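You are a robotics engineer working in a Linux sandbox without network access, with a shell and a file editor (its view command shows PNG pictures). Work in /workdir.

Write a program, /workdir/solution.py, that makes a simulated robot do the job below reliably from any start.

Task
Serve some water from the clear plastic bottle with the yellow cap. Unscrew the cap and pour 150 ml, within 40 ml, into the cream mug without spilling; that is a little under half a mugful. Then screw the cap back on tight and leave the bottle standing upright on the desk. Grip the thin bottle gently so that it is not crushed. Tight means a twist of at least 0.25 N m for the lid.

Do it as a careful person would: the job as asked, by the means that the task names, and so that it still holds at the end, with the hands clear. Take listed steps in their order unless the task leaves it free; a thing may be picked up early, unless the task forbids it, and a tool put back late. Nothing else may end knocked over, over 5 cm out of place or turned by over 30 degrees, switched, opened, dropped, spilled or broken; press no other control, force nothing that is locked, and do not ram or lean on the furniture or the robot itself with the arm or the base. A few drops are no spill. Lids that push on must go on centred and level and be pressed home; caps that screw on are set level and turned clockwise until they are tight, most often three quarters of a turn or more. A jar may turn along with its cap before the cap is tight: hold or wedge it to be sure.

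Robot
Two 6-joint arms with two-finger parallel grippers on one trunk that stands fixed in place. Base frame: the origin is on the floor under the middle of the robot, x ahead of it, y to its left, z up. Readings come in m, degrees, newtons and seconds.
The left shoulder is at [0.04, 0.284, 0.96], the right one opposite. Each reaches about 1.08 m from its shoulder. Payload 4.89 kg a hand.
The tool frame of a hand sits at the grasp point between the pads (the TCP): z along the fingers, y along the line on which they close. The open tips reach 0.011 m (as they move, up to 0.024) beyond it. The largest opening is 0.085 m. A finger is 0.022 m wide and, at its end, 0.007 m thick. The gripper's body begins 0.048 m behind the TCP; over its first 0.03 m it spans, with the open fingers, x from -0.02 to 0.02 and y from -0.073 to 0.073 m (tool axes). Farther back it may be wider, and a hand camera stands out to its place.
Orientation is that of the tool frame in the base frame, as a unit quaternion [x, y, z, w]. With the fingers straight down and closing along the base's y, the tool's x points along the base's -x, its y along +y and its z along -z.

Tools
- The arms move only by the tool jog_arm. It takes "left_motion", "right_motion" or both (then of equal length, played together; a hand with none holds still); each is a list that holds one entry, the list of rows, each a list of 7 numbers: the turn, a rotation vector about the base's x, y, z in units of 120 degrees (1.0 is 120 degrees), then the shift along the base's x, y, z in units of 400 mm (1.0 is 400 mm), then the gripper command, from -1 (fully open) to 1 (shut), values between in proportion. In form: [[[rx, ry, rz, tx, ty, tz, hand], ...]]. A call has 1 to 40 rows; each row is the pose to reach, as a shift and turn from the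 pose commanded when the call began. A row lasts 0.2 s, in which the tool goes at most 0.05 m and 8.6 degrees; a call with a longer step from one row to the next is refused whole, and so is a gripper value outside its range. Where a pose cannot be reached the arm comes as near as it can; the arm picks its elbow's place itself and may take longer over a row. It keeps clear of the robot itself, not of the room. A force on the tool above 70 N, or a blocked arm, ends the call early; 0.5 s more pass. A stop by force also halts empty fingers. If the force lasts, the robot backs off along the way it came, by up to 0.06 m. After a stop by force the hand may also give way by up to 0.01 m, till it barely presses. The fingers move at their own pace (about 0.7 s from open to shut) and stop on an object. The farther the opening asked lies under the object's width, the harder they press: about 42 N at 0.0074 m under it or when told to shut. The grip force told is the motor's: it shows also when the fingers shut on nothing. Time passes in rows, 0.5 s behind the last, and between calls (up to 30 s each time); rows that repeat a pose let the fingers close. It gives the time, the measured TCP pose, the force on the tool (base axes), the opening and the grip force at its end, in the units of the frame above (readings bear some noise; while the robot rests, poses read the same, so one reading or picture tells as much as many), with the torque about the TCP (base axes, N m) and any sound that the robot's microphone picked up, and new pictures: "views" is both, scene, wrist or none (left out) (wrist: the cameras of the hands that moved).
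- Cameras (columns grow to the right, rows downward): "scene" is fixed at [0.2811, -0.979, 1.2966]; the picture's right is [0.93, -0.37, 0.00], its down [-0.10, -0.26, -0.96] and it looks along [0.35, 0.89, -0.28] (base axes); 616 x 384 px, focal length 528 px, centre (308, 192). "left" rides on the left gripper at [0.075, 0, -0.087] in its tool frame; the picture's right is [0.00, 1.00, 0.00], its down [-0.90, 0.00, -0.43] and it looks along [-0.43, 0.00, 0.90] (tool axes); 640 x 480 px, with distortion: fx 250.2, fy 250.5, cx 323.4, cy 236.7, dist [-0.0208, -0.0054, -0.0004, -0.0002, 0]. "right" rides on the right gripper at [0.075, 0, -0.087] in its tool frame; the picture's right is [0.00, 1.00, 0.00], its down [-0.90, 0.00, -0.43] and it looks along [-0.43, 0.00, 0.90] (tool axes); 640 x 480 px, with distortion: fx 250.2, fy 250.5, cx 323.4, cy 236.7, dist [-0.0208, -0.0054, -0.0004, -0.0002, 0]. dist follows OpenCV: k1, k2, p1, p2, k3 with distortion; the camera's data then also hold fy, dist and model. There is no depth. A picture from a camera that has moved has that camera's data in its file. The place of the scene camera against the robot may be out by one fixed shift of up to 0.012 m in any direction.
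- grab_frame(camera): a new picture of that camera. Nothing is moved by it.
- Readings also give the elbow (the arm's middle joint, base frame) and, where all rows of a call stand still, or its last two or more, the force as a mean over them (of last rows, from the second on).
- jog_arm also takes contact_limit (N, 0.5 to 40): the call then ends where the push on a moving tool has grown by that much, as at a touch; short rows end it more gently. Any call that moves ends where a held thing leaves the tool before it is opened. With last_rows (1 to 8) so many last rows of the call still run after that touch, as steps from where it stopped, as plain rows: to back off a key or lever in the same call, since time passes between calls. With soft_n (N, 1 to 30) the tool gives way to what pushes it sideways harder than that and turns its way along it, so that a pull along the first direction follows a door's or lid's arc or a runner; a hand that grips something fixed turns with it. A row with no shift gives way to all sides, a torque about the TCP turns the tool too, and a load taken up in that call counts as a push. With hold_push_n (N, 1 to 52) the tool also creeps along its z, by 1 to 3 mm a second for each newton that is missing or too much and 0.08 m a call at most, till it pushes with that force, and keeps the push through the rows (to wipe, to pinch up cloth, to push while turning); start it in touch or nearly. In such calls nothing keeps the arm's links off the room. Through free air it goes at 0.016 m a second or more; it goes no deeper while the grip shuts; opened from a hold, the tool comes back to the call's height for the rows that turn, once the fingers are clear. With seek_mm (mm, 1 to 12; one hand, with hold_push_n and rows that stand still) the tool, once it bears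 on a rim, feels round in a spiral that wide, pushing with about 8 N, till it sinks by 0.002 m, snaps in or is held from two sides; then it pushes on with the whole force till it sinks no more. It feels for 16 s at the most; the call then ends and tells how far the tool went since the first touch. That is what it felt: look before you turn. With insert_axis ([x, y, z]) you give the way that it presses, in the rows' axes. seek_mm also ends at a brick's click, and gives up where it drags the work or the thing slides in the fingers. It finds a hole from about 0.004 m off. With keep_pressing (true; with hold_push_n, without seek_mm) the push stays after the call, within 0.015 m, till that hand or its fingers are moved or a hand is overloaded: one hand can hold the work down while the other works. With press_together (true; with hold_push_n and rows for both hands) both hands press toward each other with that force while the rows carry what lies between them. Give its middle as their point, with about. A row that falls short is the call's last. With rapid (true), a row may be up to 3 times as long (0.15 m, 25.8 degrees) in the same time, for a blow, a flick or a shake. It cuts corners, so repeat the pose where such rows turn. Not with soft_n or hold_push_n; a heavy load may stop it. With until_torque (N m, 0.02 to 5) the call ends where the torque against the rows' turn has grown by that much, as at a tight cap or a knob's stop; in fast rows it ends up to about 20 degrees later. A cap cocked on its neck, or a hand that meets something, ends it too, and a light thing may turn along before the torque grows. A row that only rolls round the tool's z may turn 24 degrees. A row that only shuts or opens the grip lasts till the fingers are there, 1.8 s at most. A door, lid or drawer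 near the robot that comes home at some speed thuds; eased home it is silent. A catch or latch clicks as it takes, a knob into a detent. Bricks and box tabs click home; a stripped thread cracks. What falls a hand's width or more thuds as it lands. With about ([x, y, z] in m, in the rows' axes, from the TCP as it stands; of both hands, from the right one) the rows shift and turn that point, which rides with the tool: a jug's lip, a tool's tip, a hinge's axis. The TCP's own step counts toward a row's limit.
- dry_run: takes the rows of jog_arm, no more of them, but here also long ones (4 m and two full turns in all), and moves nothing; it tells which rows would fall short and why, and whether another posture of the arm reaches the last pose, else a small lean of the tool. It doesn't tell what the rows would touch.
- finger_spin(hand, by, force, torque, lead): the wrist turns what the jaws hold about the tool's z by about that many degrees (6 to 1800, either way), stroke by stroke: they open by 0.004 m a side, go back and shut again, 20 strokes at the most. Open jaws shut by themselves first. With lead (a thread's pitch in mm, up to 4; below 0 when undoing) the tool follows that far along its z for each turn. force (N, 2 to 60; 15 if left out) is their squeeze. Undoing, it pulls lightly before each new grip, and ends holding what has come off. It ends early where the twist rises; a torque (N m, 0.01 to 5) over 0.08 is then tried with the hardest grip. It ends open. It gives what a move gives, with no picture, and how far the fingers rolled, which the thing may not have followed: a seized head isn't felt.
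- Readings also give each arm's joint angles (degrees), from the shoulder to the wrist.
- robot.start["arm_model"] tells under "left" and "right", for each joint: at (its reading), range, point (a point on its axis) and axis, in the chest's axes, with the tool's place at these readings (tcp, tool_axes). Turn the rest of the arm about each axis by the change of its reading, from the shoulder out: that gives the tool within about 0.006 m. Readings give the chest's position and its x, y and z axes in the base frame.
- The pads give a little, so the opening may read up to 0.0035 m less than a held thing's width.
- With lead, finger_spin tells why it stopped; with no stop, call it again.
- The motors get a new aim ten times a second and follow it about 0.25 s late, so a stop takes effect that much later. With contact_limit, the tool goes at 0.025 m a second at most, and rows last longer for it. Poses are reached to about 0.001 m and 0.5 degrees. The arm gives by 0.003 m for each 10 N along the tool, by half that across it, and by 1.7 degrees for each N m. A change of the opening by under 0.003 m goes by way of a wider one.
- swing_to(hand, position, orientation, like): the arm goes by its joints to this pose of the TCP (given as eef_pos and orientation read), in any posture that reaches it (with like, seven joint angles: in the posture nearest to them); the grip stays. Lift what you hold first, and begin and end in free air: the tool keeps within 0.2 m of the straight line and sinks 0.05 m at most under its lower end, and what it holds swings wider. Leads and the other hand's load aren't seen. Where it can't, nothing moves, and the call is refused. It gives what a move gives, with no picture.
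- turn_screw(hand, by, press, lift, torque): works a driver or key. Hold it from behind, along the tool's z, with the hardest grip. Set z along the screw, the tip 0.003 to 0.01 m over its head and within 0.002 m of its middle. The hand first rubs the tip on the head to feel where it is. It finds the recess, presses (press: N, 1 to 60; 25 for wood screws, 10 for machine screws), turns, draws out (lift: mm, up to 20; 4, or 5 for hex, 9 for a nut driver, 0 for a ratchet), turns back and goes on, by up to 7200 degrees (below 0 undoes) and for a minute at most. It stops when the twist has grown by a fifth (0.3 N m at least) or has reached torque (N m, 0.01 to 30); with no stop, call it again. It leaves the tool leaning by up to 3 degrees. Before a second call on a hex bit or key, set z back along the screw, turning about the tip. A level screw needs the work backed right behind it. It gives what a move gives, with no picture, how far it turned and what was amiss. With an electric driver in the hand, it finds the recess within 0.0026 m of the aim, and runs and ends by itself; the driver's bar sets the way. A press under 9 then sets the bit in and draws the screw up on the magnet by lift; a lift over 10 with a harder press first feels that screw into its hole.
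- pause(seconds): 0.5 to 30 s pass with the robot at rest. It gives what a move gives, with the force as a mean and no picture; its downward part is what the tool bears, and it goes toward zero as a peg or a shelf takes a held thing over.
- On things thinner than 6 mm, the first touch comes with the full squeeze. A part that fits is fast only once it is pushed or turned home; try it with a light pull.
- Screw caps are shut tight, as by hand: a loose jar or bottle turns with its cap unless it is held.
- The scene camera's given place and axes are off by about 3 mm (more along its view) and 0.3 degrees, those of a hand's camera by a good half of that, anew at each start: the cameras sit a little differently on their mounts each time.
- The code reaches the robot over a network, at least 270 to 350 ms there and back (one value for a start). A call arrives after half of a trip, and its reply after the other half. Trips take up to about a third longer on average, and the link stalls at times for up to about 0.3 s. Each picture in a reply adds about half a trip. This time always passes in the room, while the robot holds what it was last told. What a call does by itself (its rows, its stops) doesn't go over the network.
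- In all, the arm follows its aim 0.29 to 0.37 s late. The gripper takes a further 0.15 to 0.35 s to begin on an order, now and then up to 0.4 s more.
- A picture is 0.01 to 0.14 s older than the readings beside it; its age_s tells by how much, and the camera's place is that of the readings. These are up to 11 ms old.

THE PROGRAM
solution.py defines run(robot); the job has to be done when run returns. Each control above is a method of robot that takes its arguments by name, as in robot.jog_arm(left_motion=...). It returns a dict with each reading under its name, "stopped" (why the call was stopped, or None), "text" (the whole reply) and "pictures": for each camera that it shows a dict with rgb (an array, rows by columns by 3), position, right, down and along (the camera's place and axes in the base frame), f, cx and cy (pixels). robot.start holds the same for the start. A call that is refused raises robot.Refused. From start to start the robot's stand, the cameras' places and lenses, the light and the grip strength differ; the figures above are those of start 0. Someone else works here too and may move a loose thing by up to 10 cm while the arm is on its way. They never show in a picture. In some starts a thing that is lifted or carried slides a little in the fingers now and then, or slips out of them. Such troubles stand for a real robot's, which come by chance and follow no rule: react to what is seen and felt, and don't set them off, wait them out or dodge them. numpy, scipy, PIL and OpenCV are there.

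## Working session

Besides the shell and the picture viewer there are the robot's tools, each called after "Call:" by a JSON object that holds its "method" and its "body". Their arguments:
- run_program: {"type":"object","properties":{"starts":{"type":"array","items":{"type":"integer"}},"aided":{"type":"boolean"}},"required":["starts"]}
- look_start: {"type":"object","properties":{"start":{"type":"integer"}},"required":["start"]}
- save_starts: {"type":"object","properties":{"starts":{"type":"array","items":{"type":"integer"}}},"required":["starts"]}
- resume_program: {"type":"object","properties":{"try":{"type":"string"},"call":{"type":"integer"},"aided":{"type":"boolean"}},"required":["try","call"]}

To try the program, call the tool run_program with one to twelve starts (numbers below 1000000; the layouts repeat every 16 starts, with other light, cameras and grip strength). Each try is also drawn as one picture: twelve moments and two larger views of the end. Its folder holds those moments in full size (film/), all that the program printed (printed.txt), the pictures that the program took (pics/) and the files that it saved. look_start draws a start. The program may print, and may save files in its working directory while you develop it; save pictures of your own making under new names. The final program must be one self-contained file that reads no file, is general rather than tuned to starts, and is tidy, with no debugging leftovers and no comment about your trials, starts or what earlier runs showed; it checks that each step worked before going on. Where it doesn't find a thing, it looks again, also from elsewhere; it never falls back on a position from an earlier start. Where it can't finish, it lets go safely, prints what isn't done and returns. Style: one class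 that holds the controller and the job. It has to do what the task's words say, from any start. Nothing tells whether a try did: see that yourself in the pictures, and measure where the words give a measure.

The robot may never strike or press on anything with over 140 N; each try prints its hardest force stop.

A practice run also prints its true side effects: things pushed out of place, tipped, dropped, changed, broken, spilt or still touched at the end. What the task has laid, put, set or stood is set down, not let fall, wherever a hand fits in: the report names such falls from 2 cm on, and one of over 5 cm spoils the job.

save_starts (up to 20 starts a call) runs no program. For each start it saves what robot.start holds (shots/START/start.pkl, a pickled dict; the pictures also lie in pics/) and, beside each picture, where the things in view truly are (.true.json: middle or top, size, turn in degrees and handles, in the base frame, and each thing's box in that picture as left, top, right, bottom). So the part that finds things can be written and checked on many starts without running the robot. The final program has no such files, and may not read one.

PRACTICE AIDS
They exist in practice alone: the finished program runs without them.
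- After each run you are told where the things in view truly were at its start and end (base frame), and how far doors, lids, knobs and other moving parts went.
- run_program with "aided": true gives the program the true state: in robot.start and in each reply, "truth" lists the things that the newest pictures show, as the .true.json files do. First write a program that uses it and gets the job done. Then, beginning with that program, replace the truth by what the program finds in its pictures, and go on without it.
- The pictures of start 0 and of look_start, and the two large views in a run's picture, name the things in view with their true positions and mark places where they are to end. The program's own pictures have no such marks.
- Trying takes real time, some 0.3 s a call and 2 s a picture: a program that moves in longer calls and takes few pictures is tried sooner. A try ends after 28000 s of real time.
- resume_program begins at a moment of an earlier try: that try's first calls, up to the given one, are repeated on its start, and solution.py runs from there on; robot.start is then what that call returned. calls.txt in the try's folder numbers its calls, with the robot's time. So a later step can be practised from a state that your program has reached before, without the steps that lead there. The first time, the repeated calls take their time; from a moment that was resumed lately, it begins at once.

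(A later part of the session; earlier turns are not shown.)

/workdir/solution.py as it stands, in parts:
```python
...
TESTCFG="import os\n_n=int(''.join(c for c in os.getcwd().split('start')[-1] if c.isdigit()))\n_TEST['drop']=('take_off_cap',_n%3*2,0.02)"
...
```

Call:
{"method": "run_program", "body": {"starts": [42,48,51,52], "aided": true}}

```text
start 42: the program ran to its end; ended at 351 s after 162 calls; force stops 0; side effects: none; picture: runs/032_start42/film.png
truly, at the start (base frame, m): water bottle middle [0.8, 0.0, 0.856], turned 0.0 degrees; mug middle [0.74, 0.212, 0.797], turned -90.0 degrees; lid middle [0.8, 0.0, 0.96], turned 0.0 degrees
truly, at the end (base frame, m): water bottle middle [0.735, 0.059, 0.856], turned -10.0 degrees; mug middle [0.74, 0.212, 0.797], turned -90.0 degrees; lid middle [0.735, 0.059, 0.96], turned -139.0 degrees; tape dispenser middle [0.962, 0.037, 0.776], turned -90.0 degrees; empty tape core middle [0.972, 0.033, 0.787], turned 100.0 degrees; tape spindle middle [0.972, 0.037, 0.787], turned 90.0 degrees; clear tape roll middle [0.951, -0.122, 0.756], turned -90.0 degrees
truly, parts that move: tape end slides from 0 (shut) to 90 (open) mm: 0 at the start, 0 to 0 on the way, 0 at the end; cable flap turns from 0 (shut) to 100 (open) degrees: 27 at the start, 27 to 27 on the way, 27 at the end; front right aerial turns from 0 (shut) to -75 (open) degrees: -16.2 at the start, -16.2 to -16.2 on the way, -16.2 at the end; router power button slides from 0 (shut) to 2 (open) mm: -0 at the start, -0 to -0 on the way, -0 at the end; right aerial turns from 0 (shut) to -75 (open) degrees: -5.1 at the start, -5.1 to -5.1 on the way, -5.1 at the end; front left aerial turns from 0 (shut) to 75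 (open) degrees: 63.7 at the start, 63.7 to 63.7 on the way, 63.7 at the end; wi-fi button slides from 0 (shut) to 2 (open) mm: -0 at the start, -0 to -0 on the way, -0 at the end; rear right aerial turns from 0 (shut) to 75 (open) degrees: 8.5 at the start, 8.5 to 8.5 on the way, 8.5 at the end
The cap is not in the fingers; fetching it.
Poured 146 ml.
Tightened the cap with 0.40 N m.
Done.

start 48: the program ran to its end; ended at 376 s after 175 calls; force stops 0; side effects: none; picture: runs/032_start48/film.png
truly, at the start (base frame, m): water bottle middle [0.8, 0.05, 0.856], turned 0.0 degrees; mug middle [0.74, 0.262, 0.797], turned -90.0 degrees; lid middle [0.8, 0.05, 0.96], turned 0.0 degrees
truly, at the end (base frame, m): water bottle middle [0.737, 0.079, 0.856], turned -10.0 degrees; mug middle [0.74, 0.262, 0.797], turned -90.0 degrees; lid middle [0.737, 0.079, 0.96], turned 158.0 degrees; tape end middle [0.927, -0.071, 0.756], slid to 0.0 (shut 0.0, open 0.09); clear tape roll middle [0.951, -0.072, 0.756], turned -90.0 degrees; tape dispenser middle [0.962, 0.087, 0.776], turned -90.0 degrees; empty tape core middle [0.972, 0.083, 0.787], turned 100.0 degrees; tape spindle middle [0.972, 0.087, 0.787], turned 90.0 degrees
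truly, parts that move: tape end slides from 0 (shut) to 90 (open) mm: 0 at the start, 0 to 0 on the way, 0 at the end; cable flap turns from 0 (shut) to 100 (open) degrees: 27 at the start, 27 to 27 on the way, 27 at the end; front right aerial turns from 0 (shut) to -75 (open) degrees: -16.2 at the start, -16.2 to -16.2 on the way, -16.2 at the end; pairing button slides from 0 (shut) to 2 (open) mm: -0 at the start, -0 to -0 on the way, -0 at the end; right aerial turns from 0 (shut) to -75 (open) degrees: -5.1 at the start, -5.1 to -5.1 on the way, -5.1 at the end; router power button slides from 0 (shut) to 2 (open) mm: -0 at the start, -0 to -0 on the way, -0 at the end; front left aerial turns from 0 (shut) to 75 (open) degrees: 63.7 at the start, 63.7 to 63.7 on the way, 63.7 at the end; rear right aerial turns from 0 (shut) to 75 (open) degrees: 8.5 at the start, 8.5 to 8.5 on the way, 8.5 at the end
The cap is not in the fingers; fetching it.
Poured 152 ml.
Tightened the cap with 0.40 N m.
Done.

start 51: the program ran to its end; ended at 387 s after 164 calls; force stops 0; side effects: none; picture: runs/032_start51/film.png
truly, at the start (base frame, m): water bottle middle [0.8, 0.05, 0.856], turned 0.0 degrees; mug middle [0.74, 0.262, 0.797], turned -90.0 degrees; lid middle [0.8, 0.05, 0.96], turned 0.0 degrees
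truly, at the end (base frame, m): water bottle middle [0.741, 0.082, 0.856], turned -1.0 degrees; mug middle [0.74, 0.262, 0.797], turned -90.0 degrees; lid middle [0.741, 0.082, 0.96], turned -139.0 degrees; clear tape roll middle [0.951, -0.072, 0.756], turned -90.0 degrees; tape dispenser middle [0.962, 0.087, 0.776], turned -90.0 degrees; empty tape core middle [0.972, 0.083, 0.787], turned 100.0 degrees; tape spindle middle [0.972, 0.087, 0.787], turned 90.0 degrees
truly, parts that move: tape end slides from 0 (shut) to 90 (open) mm: 0 at the start, 0 to 0 on the way, 0 at the end; cable flap turns from 0 (shut) to 100 (open) degrees: 27 at the start, 27 to 27 on the way, 27 at the end; front right aerial turns from 0 (shut) to -75 (open) degrees: -16.2 at the start, -16.2 to -16.2 on the way, -16.2 at the end; pairing button slides from 0 (shut) to 2 (open) mm: -0 at the start, -0 to -0 on the way, -0 at the end; router power button slides from 0 (shut) to 2 (open) mm: -0 at the start, -0 to -0 on the way, -0 at the end; right aerial turns from 0 (shut) to -75 (open) degrees: -5.1 at the start, -5.1 to -5.1 on the way, -5.1 at the end; front left aerial turns from 0 (shut) to 75 (open) degrees: 63.7 at the start, 63.7 to 63.7 on the way, 63.7 at the end; rear right aerial turns from 0 (shut) to 75 (open) degrees: 8.5 at the start, 8.5 to 8.5 on the way, 8.5 at the end
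The cap is not in the fingers; fetching it.
Poured 164 ml.
Tightened the cap with 0.42 N m.
Done.

start 52: the program ran to its end; ended at 369 s after 170 calls; force stops 0; side effects: none; picture: runs/032_start52/film.png
truly, at the start (base frame, m): water bottle middle [0.8, 0.0, 0.856], turned 0.0 degrees; mug middle [0.74, 0.212, 0.797], turned -90.0 degrees; lid middle [0.8, 0.0, 0.96], turned 0.0 degrees
truly, at the end (base frame, m): water bottle middle [0.726, 0.041, 0.856], turned 0.0 degrees; mug middle [0.74, 0.212, 0.797], turned -90.0 degrees; lid middle [0.726, 0.041, 0.96], turned -140.0 degrees; tape end middle [0.927, -0.121, 0.756], slid to 0.0 (shut 0.0, open 0.09); clear tape roll middle [0.951, -0.122, 0.756], turned -90.0 degrees; tape dispenser middle [0.962, 0.037, 0.776], turned -90.0 degrees; empty tape core middle [0.972, 0.033, 0.787], turned 100.0 degrees; tape spindle middle [0.972, 0.037, 0.787], turned 90.0 degrees
truly, parts that move: tape end slides from 0 (shut) to 90 (open) mm: 0 at the start, 0 to 0 on the way, 0 at the end; cable flap turns from 0 (shut) to 100 (open) degrees: 27 at the start, 27 to 27 on the way, 27 at the end; front right aerial turns from 0 (shut) to -75 (open) degrees: -16.2 at the start, -16.2 to -16.2 on the way, -16.2 at the end; router power button slides from 0 (shut) to 2 (open) mm: -0 at the start, -0 to -0 on the way, -0 at the end; right aerial turns from 0 (shut) to -75 (open) degrees: -5.1 at the start, -5.1 to -5.1 on the way, -5.1 at the end; front left aerial turns from 0 (shut) to 75 (open) degrees: 63.7 at the start, 63.7 to 63.7 on the way, 63.7 at the end; rear right aerial turns from 0 (shut) to 75 (open) degrees: 8.5 at the start, 8.5 to 8.5 on the way, 8.5 at the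 end
The cap is not in the fingers; fetching it.
Poured 151 ml.
Tightened the cap with 0.42 N m.
Done.
```

```bash
cd /workdir; cp dev/main.py dev/main_v5.py; cp dev/main.py solution.py; python3 -m py_compile solution.py && grep -c "TESTCFG\|_spy\|truth\|open(" solution.py; grep -n "#" solution.py | grep -v "# ---" | cut -c1-120
```

```text
0
17:    # The bottle, as heights over its foot.
22:    CAP_DEPTH = 0.013           # how far beyond the left TCP the cap is gripped
24:    # Round things as circles: radius, height over the thing's middle, and
25:    # whether only the half toward the camera can be seen.
33:    # The weight (N) that the bottle keeps at a tilt, and the way of its lip.
59:        self.desk = None            # height of the desk
60:        self.foot = None            # where the bottle stands, or last stood
61:        self.mug = None             # the middle of the mug's foot
62:        self.azimuth = None         # the way that the right fingers point
63:        self.ring = None            # the neck ring, in the right tool's frame
64:        self.pivot = None           # the bottle's axis between the right pads
65:        self.cap = UP * self.CAP_DEPTH  # the held cap, in the left tool's frame
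66:        self.ring_bias = np.zeros(3)    # the right camera's error in seeing the ring
67:        self.cap_bias = np.zeros(3)     # the left camera's error in seeing the cap
68:        self.ring_to_cap = None     # how high the tight cap's middle is over the ring
69:        self.tight_gap = None       # the gap that shows under the tight cap
586:                self.pivot[1] = self.ring[1]    # hanging free, it lies flat between the pads
803:                self.lay_cap(self.turning_spot())   # to take it up with a fresh, level grip
```

Call:
{"method": "run_program", "body": {"starts": [1201,2317,3422,4538,5643,6759,7864,8970,10085,23196,345612,908773]}}

```text
start 1201: the simulator could not run this start; take another

start 2317: the program ran to its end; ended at 319 s after 143 calls; force stops 0; side effects: none; picture: runs/033_start2317/film.png
truly, at the start (base frame, m): water bottle middle [0.8, -0.05, 0.856], turned 0.0 degrees; mug middle [0.74, 0.162, 0.797], turned -90.0 degrees; lid middle [0.8, -0.05, 0.96], turned 0.0 degrees
truly, at the end (base frame, m): water bottle middle [0.702, 0.006, 0.856], turned -10.0 degrees; mug middle [0.74, 0.162, 0.797], turned -90.0 degrees; lid middle [0.702, 0.006, 0.96], turned 64.0 degrees; tape end middle [0.927, -0.171, 0.756], slid to 0.0 (shut 0.0, open 0.09); tape dispenser middle [0.962, -0.013, 0.776], turned -90.0 degrees; empty tape core middle [0.972, -0.017, 0.787], turned 100.0 degrees; tape spindle middle [0.972, -0.013, 0.787], turned 90.0 degrees; clear tape roll middle [0.951, -0.172, 0.756], turned -90.0 degrees
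truly, parts that move: tape end slides from 0 (shut) to 90 (open) mm: 0 at the start, 0 to 0 on the way, 0 at the end; cable flap turns from 0 (shut) to 100 (open) degrees: 27 at the start, 27 to 27 on the way, 27 at the end; front right aerial turns from 0 (shut) to -75 (open) degrees: -16.2 at the start, -16.2 to -16.2 on the way, -16.2 at the end; wi-fi button slides from 0 (shut) to 2 (open) mm: -0 at the start, -0 to -0 on the way, -0 at the end; right aerial turns from 0 (shut) to -75 (open) degrees: -5.1 at the start, -5.1 to -5.1 on the way, -5.1 at the end; rear right aerial turns from 0 (shut) to 75 (open) degrees: 8.5 at the start, 8.5 to 8.5 on the way, 8.5 at the end
The bottle slid in the fingers; standing it to grip it anew.
Poured 139 ml.
Tightened the cap with 0.43 N m.
Done.

start 3422: the program ran to its end; ended at 304 s after 136 calls; force stops 0; side effects: none; picture: runs/033_start3422/film.png
truly, at the start (base frame, m): water bottle middle [0.8, -0.05, 0.856], turned 0.0 degrees; mug middle [0.74, 0.162, 0.797], turned -90.0 degrees; lid middle [0.8, -0.05, 0.96], turned 0.0 degrees
truly, at the end (base frame, m): water bottle middle [0.697, 0.001, 0.856], turned -11.0 degrees; mug middle [0.74, 0.162, 0.797], turned -90.0 degrees; lid middle [0.697, 0.001, 0.96], turned 67.0 degrees; tape end middle [0.927, -0.171, 0.756], slid to 0.0 (shut 0.0, open 0.09); tape dispenser middle [0.962, -0.013, 0.776], turned -90.0 degrees; clear tape roll middle [0.951, -0.172, 0.756], turned -90.0 degrees; empty tape core middle [0.972, -0.017, 0.787], turned 100.0 degrees; tape spindle middle [0.972, -0.013, 0.787], turned 90.0 degrees
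truly, parts that move: tape end slides from 0 (shut) to 90 (open) mm: 0 at the start, 0 to 0 on the way, 0 at the end; cable flap turns from 0 (shut) to 100 (open) degrees: 27 at the start, 27 to 27 on the way, 27 at the end; front right aerial turns from 0 (shut) to -75 (open) degrees: -16.2 at the start, -16.2 to -16.2 on the way, -16.2 at the end; right aerial turns from 0 (shut) to -75 (open) degrees: -5.1 at the start, -5.1 to -5.1 on the way, -5.1 at the end; rear right aerial turns from 0 (shut) to 75 (open) degrees: 8.5 at the start, 8.5 to 8.5 on the way, 8.5 at the end
Poured 150 ml.
Tightened the cap with 0.42 N m.
Done.

start 4538: the program ran to its end; ended at 270 s after 126 calls; force stops 0; side effects: none; picture: runs/033_start4538/film.png
truly, at the start (base frame, m): water bottle middle [0.8, 0.0, 0.856], turned 0.0 degrees; mug middle [0.74, 0.212, 0.797], turned -90.0 degrees; lid middle [0.8, 0.0, 0.96], turned 0.0 degrees
truly, at the end (base frame, m): water bottle middle [0.732, 0.062, 0.856], turned 0.0 degrees; mug middle [0.74, 0.212, 0.797], turned -90.0 degrees; lid middle [0.732, 0.062, 0.96], turned 71.0 degrees; tape end middle [0.927, -0.121, 0.756], slid to 0.0 (shut 0.0, open 0.09); tape dispenser middle [0.962, 0.037, 0.776], turned -90.0 degrees; empty tape core middle [0.972, 0.033, 0.787], turned 100.0 degrees; tape spindle middle [0.972, 0.037, 0.787], turned 90.0 degrees; clear tape roll middle [0.951, -0.122, 0.756], turned -90.0 degrees
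truly, parts that move: tape end slides from 0 (shut) to 90 (open) mm: 0 at the start, 0 to 0 on the way, 0 at the end; cable flap turns from 0 (shut) to 100 (open) degrees: 27 at the start, 27 to 27 on the way, 27 at the end; front right aerial turns from 0 (shut) to -75 (open) degrees: -16.2 at the start, -16.2 to -16.2 on the way, -16.2 at the end; right aerial turns from 0 (shut) to -75 (open) degrees: -5.1 at the start, -5.1 to -5.1 on the way, -5.1 at the end; rear right aerial turns from 0 (shut) to 75 (open) degrees: 8.5 at the start, 8.5 to 8.5 on the way, 8.5 at the end
Poured 145 ml.
Tightened the cap with 0.41 N m.
Done.

start 5643: the simulator could not run this start; take another

start 6759: the program ran to its end; ended at 275 s after 128 calls; force stops 0; side effects: none; picture: runs/033_start6759/film.png
truly, at the start (base frame, m): water bottle middle [0.8, 0.0, 0.856], turned 0.0 degrees; mug middle [0.74, 0.212, 0.797], turned -90.0 degrees; lid middle [0.8, 0.0, 0.96], turned 0.0 degrees
truly, at the end (base frame, m): water bottle middle [0.718, 0.034, 0.856], turned 0.0 degrees; mug middle [0.74, 0.212, 0.797], turned -90.0 degrees; lid middle [0.718, 0.034, 0.96], turned 73.0 degrees; tape end middle [0.927, -0.121, 0.756], slid to 0.0 (shut 0.0, open 0.09); clear tape roll middle [0.951, -0.122, 0.756], turned -90.0 degrees; tape dispenser middle [0.962, 0.037, 0.776], turned -90.0 degrees; empty tape core middle [0.972, 0.033, 0.787], turned 100.0 degrees; tape spindle middle [0.972, 0.037, 0.787], turned 90.0 degrees
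truly, parts that move: tape end slides from 0 (shut) to 90 (open) mm: 0 at the start, 0 to 0 on the way, 0 at the end; cable flap turns from 0 (shut) to 100 (open) degrees: 27 at the start, 27 to 27 on the way, 27 at the end; front right aerial turns from 0 (shut) to -75 (open) degrees: -16.2 at the start, -16.2 to -16.2 on the way, -16.2 at the end; right aerial turns from 0 (shut) to -75 (open) degrees: -5.1 at the start, -5.1 to -5.1 on the way, -5.1 at the end; rear right aerial turns from 0 (shut) to 75 (open) degrees: 8.5 at the start, 8.5 to 8.5 on the way, 8.5 at the end
Poured 158 ml.
Tightened the cap with 0.40 N m.
Done.

start 7864: the program ran to its end; ended at 293 s after 134 calls; force stops 0; side effects: none; picture: runs/033_start7864/film.png
truly, at the start (base frame, m): water bottle middle [0.8, -0.05, 0.856], turned 0.0 degrees; mug middle [0.74, 0.162, 0.797], turned -90.0 degrees; lid middle [0.8, -0.05, 0.96], turned 0.0 degrees
truly, at the end (base frame, m): water bottle middle [0.706, 0.022, 0.856], turned -11.0 degrees; mug middle [0.74, 0.162, 0.797], turned -90.0 degrees; lid middle [0.706, 0.022, 0.96], turned 68.0 degrees; tape end middle [0.927, -0.171, 0.756], slid to 0.0 (shut 0.0, open 0.09); tape dispenser middle [0.962, -0.013, 0.776], turned -90.0 degrees; empty tape core middle [0.972, -0.017, 0.787], turned 100.0 degrees; tape spindle middle [0.972, -0.013, 0.787], turned 90.0 degrees; clear tape roll middle [0.951, -0.172, 0.756], turned -90.0 degrees
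truly, parts that move: tape end slides from 0 (shut) to 90 (open) mm: 0 at the start, 0 to 0 on the way, 0 at the end; cable flap turns from 0 (shut) to 100 (open) degrees: 27 at the start, 27 to 27 on the way, 27 at the end; front right aerial turns from 0 (shut) to -75 (open) degrees: -16.2 at the start, -16.2 to -16.2 on the way, -16.2 at the end; right aerial turns from 0 (shut) to -75 (open) degrees: -5.1 at the start, -5.1 to -5.1 on the way, -5.1 at the end; rear right aerial turns from 0 (shut) to 75 (open) degrees: 8.5 at the start, 8.5 to 8.5 on the way, 8.5 at the end
Poured 138 ml.
Tightened the cap with 0.40 N m.
Done.

start 8970: the simulator could not run this start; take another

start 10085: the simulator could not run this start; take another

start 23196: the program ran to its end; ended at 283 s after 130 calls; force stops 0; side effects: none; picture: runs/033_start23196/film.png
truly, at the start (base frame, m): water bottle middle [0.8, 0.0, 0.856], turned 0.0 degrees; mug middle [0.74, 0.212, 0.797], turned -90.0 degrees; lid middle [0.8, 0.0, 0.96], turned 0.0 degrees
truly, at the end (base frame, m): water bottle middle [0.72, 0.04, 0.856], turned -2.0 degrees; mug middle [0.74, 0.212, 0.797], turned -90.0 degrees; lid middle [0.72, 0.04, 0.96], turned 72.0 degrees; tape end middle [0.927, -0.121, 0.756], slid to 0.0 (shut 0.0, open 0.09); clear tape roll middle [0.951, -0.122, 0.756], turned -90.0 degrees; tape dispenser middle [0.962, 0.037, 0.776], turned -90.0 degrees; empty tape core middle [0.972, 0.033, 0.787], turned 100.0 degrees; tape spindle middle [0.972, 0.037, 0.787], turned 90.0 degrees
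truly, parts that move: tape end slides from 0 (shut) to 90 (open) mm: 0 at the start, 0 to 0 on the way, 0 at the end; cable flap turns from 0 (shut) to 100 (open) degrees: 27 at the start, 27 to 27 on the way, 27 at the end; front right aerial turns from 0 (shut) to -75 (open) degrees: -16.2 at the start, -16.2 to -16.2 on the way, -16.2 at the end; right aerial turns from 0 (shut) to -75 (open) degrees: -5.1 at the start, -5.1 to -5.1 on the way, -5.1 at the end; rear right aerial turns from 0 (shut) to 75 (open) degrees: 8.5 at the start, 8.5 to 8.5 on the way, 8.5 at the end; pairing button slides from 0 (shut) to 2 (open) mm: -0 at the start, -0 to -0 on the way, -0 at the end
Poured 154 ml.
Tightened the cap with 0.40 N m.
Done.

start 345612: the program ran to its end; ended at 302 s after 134 calls; force stops 0; side effects: none; picture: runs/033_start345612/film.png
truly, at the start (base frame, m): water bottle middle [0.8, 0.0, 0.856], turned 0.0 degrees; mug middle [0.74, 0.212, 0.797], turned -90.0 degrees; lid middle [0.8, 0.0, 0.96], turned 0.0 degrees
truly, at the end (base frame, m): water bottle middle [0.719, 0.039, 0.856], turned -10.0 degrees; mug middle [0.74, 0.212, 0.797], turned -90.0 degrees; lid middle [0.719, 0.039, 0.96], turned 59.0 degrees; tape end middle [0.927, -0.121, 0.756], slid to 0.0 (shut 0.0, open 0.09); clear tape roll middle [0.951, -0.122, 0.756], turned -90.0 degrees; tape dispenser middle [0.962, 0.037, 0.776], turned -90.0 degrees; empty tape core middle [0.972, 0.033, 0.787], turned 100.0 degrees; tape spindle middle [0.972, 0.037, 0.787], turned 90.0 degrees
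truly, parts that move: tape end slides from 0 (shut) to 90 (open) mm: 0 at the start, 0 to 0 on the way, 0 at the end; cable flap turns from 0 (shut) to 100 (open) degrees: 27 at the start, 27 to 27 on the way, 27 at the end; front right aerial turns from 0 (shut) to -75 (open) degrees: -16.2 at the start, -16.2 to -16.2 on the way, -16.2 at the end; right aerial turns from 0 (shut) to -75 (open) degrees: -5.1 at the start, -5.1 to -5.1 on the way, -5.1 at the end; rear right aerial turns from 0 (shut) to 75 (open) degrees: 8.5 at the start, 8.5 to 8.5 on the way, 8.5 at the end
Poured 146 ml.
Tightened the cap with 0.40 N m.
Done.

start 908773: the program ran to its end; ended at 272 s after 130 calls; force stops 0; side effects: none; picture: runs/033_start908773/film.png
truly, at the start (base frame, m): water bottle middle [0.8, -0.05, 0.856], turned 0.0 degrees; mug middle [0.74, 0.162, 0.797], turned -90.0 degrees; lid middle [0.8, -0.05, 0.96], turned 0.0 degrees
truly, at the end (base frame, m): water bottle middle [0.709, 0.025, 0.856], turned -1.0 degrees; mug middle [0.74, 0.162, 0.797], turned -90.0 degrees; lid middle [0.709, 0.025, 0.96], turned 72.0 degrees; tape end middle [0.927, -0.171, 0.756], slid to 0.0 (shut 0.0, open 0.09); tape dispenser middle [0.962, -0.013, 0.776], turned -90.0 degrees; empty tape core middle [0.972, -0.017, 0.787], turned 100.0 degrees; tape spindle middle [0.972, -0.013, 0.787], turned 90.0 degrees; clear tape roll middle [0.951, -0.172, 0.756], turned -90.0 degrees
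truly, parts that move: tape end slides from 0 (shut) to 90 (open) mm: 0 at the start, 0 to 0 on the way, 0 at the end; cable flap turns from 0 (shut) to 100 (open) degrees: 27 at the start, 27 to 27 on the way, 27 at the end; front right aerial turns from 0 (shut) to -75 (open) degrees: -16.2 at the start, -16.2 to -16.2 on the way, -16.2 at the end; right aerial turns from 0 (shut) to -75 (open) degrees: -5.1 at the start, -5.1 to -5.1 on the way, -5.1 at the end; rear right aerial turns from 0 (shut) to 75 (open) degrees: 8.5 at the start, 8.5 to 8.5 on the way, 8.5 at the end
Poured 165 ml.
Tightened the cap with 0.44 N m.
Done.
```

```bash
cd /workdir; cmp solution.py dev/main.py && echo same; wc -l solution.py; ls runs | tail -5; ls runs/033*
```

```text
same
1099 solution.py
033_start5643
033_start6759
033_start7864
033_start8970
033_start908773
runs/033_start10085:
pics
printed.txt
solution.py

runs/033_start1201:
pics
printed.txt
solution.py

runs/033_start2317:
calls.txt
film
film.png
pics
printed.txt
solution.py

runs/033_start23196:
calls.txt
film
film.png
pics
printed.txt
solution.py

runs/033_start3422:
calls.txt
film
film.png
pics
printed.txt
solution.py

runs/033_start345612:
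calls.txt
film
film.png
pics
printed.txt
solution.py

runs/033_start4538:
calls.txt
film
film.png
pics
printed.txt
solution.py

runs/033_start5643:
calls.txt
film
film.png
pics
printed.txt
solution.py

runs/033_start6759:
calls.txt
film
film.png
pics
printed.txt
solution.py

runs/033_start7864:
calls.txt
film
film.png
pics
printed.txt
solution.py

runs/033_start8970:
pics
printed.txt
solution.py

runs/033_start908773:
calls.txt
film
film.png
pics
printed.txt
solution.py
```

```bash
cd /workdir; for s in 1201 5643 8970 10085; do echo "== $s"; ls -la runs/033_start$s runs/033_start$s/pics | head -30; cat runs/033_start$s/printed.txt; [ -f runs/033_start$s/calls.txt ] && (wc -l runs/033_start$s/calls.txt; tail -5 runs/033_start$s/calls.txt | cut -c1-250); done
```

```text
== 1201
runs/033_start1201:
total 76
drwxr-xr-x  4 agent agent  4096 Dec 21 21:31 .
drwxr-xr-x 98 agent agent  4096 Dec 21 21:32 ..
drwxr-xr-x  2 agent agent  4096 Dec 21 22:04 .link
drwxr-xr-x  2 agent agent  4096 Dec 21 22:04 pics
-rw-r--r--  1 agent agent    15 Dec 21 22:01 printed.txt
-rw-r--r--  1 agent agent 53345 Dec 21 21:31 solution.py

runs/033_start1201/pics:
total 16148
drwxr-xr-x 2 agent agent   4096 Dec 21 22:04 .
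drwxr-xr-x 4 agent agent   4096 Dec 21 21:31 ..
-rw-r--r-- 1 agent agent    275 Jan  1  1970 000_left.json
-rw-r--r-- 1 agent agent 345596 Jan  1  1970 000_left.png
-rw-r--r-- 1 agent agent    276 Jan  1  1970 000_right.json
-rw-r--r-- 1 agent agent 335085 Jan  1  1970 000_right.png
-rw-r--r-- 1 agent agent    198 Jan  1  1970 000_scene.json
-rw-r--r-- 1 agent agent 273739 Jan  1  1970 000_scene.png
-rw-r--r-- 1 agent agent    277 Jan  1  1970 002_left.json
-rw-r--r-- 1 agent agent 348738 Jan  1  1970 002_left.png
-rw-r--r-- 1 agent agent    197 Jan  1  1970 003_scene.json
-rw-r--r-- 1 agent agent 275258 Jan  1  1970 003_scene.png
-rw-r--r-- 1 agent agent    277 Jan  1  1970 005_left.json
-rw-r--r-- 1 agent agent 357346 Jan  1  1970 005_left.png
-rw-r--r-- 1 agent agent    282 Jan  1  1970 007_right.json
-rw-r--r-- 1 agent agent 339730 Jan  1  1970 007_right.png
-rw-r--r-- 1 agent agent    277 Jan  1  1970 009_left.json
-rw-r--r-- 1 agent agent 353600 Jan  1  1970 009_left.png
-rw-r--r-- 1 agent agent    284 Jan  1  1970 010_right.json
Poured 174 ml.
== 5643
runs/033_start5643:
total 1320
drwxr-xr-x  4 agent agent    4096 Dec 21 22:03 .
drwxr-xr-x 98 agent agent    4096 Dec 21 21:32 ..
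-rw-r--r--  1 agent agent    2597 Jan  1  1970 calls.txt
drwxr-xr-x  2 agent agent    4096 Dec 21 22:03 film
-rw-r--r--  1 agent agent 1266249 Jan  1  1970 film.png
drwxr-xr-x  2 agent agent    4096 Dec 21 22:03 pics
-rw-r--r--  1 agent agent      54 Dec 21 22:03 printed.txt
-rw-r--r--  1 agent agent   53345 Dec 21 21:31 solution.py

runs/033_start5643/pics:
total 16676
drwxr-xr-x 2 agent agent   4096 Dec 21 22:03 .
drwxr-xr-x 4 agent agent   4096 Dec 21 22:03 ..
-rw-r--r-- 1 agent agent    278 Jan  1  1970 000_left.json
-rw-r--r-- 1 agent agent 343406 Jan  1  1970 000_left.png
-rw-r--r-- 1 agent agent    277 Jan  1  1970 000_right.json
-rw-r--r-- 1 agent agent 324162 Jan  1  1970 000_right.png
-rw-r--r-- 1 agent agent    196 Jan  1  1970 000_scene.json
-rw-r--r-- 1 agent agent 295374 Jan  1  1970 000_scene.png
-rw-r--r-- 1 agent agent    276 Jan  1  1970 002_left.json
-rw-r--r-- 1 agent agent 355382 Jan  1  1970 002_left.png
-rw-r--r-- 1 agent agent    196 Jan  1  1970 003_scene.json
-rw-r--r-- 1 agent agent 292210 Jan  1  1970 003_scene.png
-rw-r--r-- 1 agent agent    278 Jan  1  1970 005_left.json
-rw-r--r-- 1 agent agent 359984 Jan  1  1970 005_left.png
-rw-r--r-- 1 agent agent    281 Jan  1  1970 007_right.json
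-rw-r--r-- 1 agent agent 337641 Jan  1  1970 007_right.png
-rw-r--r-- 1 agent agent    276 Jan  1  1970 009_left.json
Poured 163 ml.
Tightened the cap with 0.40 N m.
Done.
132 runs/033_start5643/calls.txt
128 287.0 s grab_frame
129 288.9 s jog_arm
130 290.9 s jog_arm
131 293.3 s jog_arm
132 293.6 s grab_frame
== 8970
runs/033_start8970:
total 84
drwxr-xr-x  4 agent agent  4096 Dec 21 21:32 .
drwxr-xr-x 98 agent agent  4096 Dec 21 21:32 ..
drwxr-xr-x  2 agent agent 12288 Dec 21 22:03 .link
drwxr-xr-x  2 agent agent  4096 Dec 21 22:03 pics
-rw-r--r--  1 agent agent    54 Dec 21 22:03 printed.txt
-rw-r--r--  1 agent agent 53345 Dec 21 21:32 solution.py

runs/033_start8970/pics:
total 17496
drwxr-xr-x 2 agent agent   4096 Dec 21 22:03 .
drwxr-xr-x 4 agent agent   4096 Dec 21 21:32 ..
-rw-r--r-- 1 agent agent    278 Jan  1  1970 000_left.json
-rw-r--r-- 1 agent agent 324119 Jan  1  1970 000_left.png
-rw-r--r-- 1 agent agent    277 Jan  1  1970 000_right.json
-rw-r--r-- 1 agent agent 336603 Jan  1  1970 000_right.png
-rw-r--r-- 1 agent agent    199 Jan  1  1970 000_scene.json
-rw-r--r-- 1 agent agent 300145 Jan  1  1970 000_scene.png
-rw-r--r-- 1 agent agent    277 Jan  1  1970 002_left.json
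-rw-r--r-- 1 agent agent 332137 Jan  1  1970 002_left.png
-rw-r--r-- 1 agent agent    199 Jan  1  1970 003_scene.json
-rw-r--r-- 1 agent agent 301271 Jan  1  1970 003_scene.png
-rw-r--r-- 1 agent agent    277 Jan  1  1970 006_left.json
-rw-r--r-- 1 agent agent 338444 Jan  1  1970 006_left.png
-rw-r--r-- 1 agent agent    284 Jan  1  1970 007_right.json
-rw-r--r-- 1 agent agent 342914 Jan  1  1970 007_right.png
-rw-r--r-- 1 agent agent    276 Jan  1  1970 010_left.json
-rw-r--r-- 1 agent agent 343112 Jan  1  1970 010_left.png
-rw-r--r-- 1 agent agent    283 Jan  1  1970 011_right.json
Poured 159 ml.
Tightened the cap with 0.46 N m.
Done.
== 10085
runs/033_start10085:
total 76
drwxr-xr-x  4 agent agent  4096 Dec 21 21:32 .
drwxr-xr-x 98 agent agent  4096 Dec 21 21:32 ..
drwxr-xr-x  2 agent agent  4096 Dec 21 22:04 .link
drwxr-xr-x  2 agent agent  4096 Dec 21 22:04 pics
-rw-r--r--  1 agent agent    15 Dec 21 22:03 printed.txt
-rw-r--r--  1 agent agent 53345 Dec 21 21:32 solution.py

runs/033_start10085/pics:
total 14296
drwxr-xr-x 2 agent agent   4096 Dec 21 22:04 .
drwxr-xr-x 4 agent agent   4096 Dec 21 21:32 ..
-rw-r--r-- 1 agent agent    277 Jan  1  1970 000_left.json
-rw-r--r-- 1 agent agent 348142 Jan  1  1970 000_left.png
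-rw-r--r-- 1 agent agent    276 Jan  1  1970 000_right.json
-rw-r--r-- 1 agent agent 323338 Jan  1  1970 000_right.png
-rw-r--r-- 1 agent agent    195 Jan  1  1970 000_scene.json
-rw-r--r-- 1 agent agent 304915 Jan  1  1970 000_scene.png
-rw-r--r-- 1 agent agent    276 Jan  1  1970 002_left.json
-rw-r--r-- 1 agent agent 352573 Jan  1  1970 002_left.png
-rw-r--r-- 1 agent agent    195 Jan  1  1970 003_scene.json
-rw-r--r-- 1 agent agent 306144 Jan  1  1970 003_scene.png
-rw-r--r-- 1 agent agent    275 Jan  1  1970 005_left.json
-rw-r--r-- 1 agent agent 360895 Jan  1  1970 005_left.png
-rw-r--r-- 1 agent agent    280 Jan  1  1970 007_right.json
-rw-r--r-- 1 agent agent 334971 Jan  1  1970 007_right.png
-rw-r--r-- 1 agent agent    276 Jan  1  1970 009_left.json
-rw-r--r-- 1 agent agent 356148 Jan  1  1970 009_left.png
-rw-r--r-- 1 agent agent    284 Jan  1  1970 010_right.json
Poured 165 ml.
```

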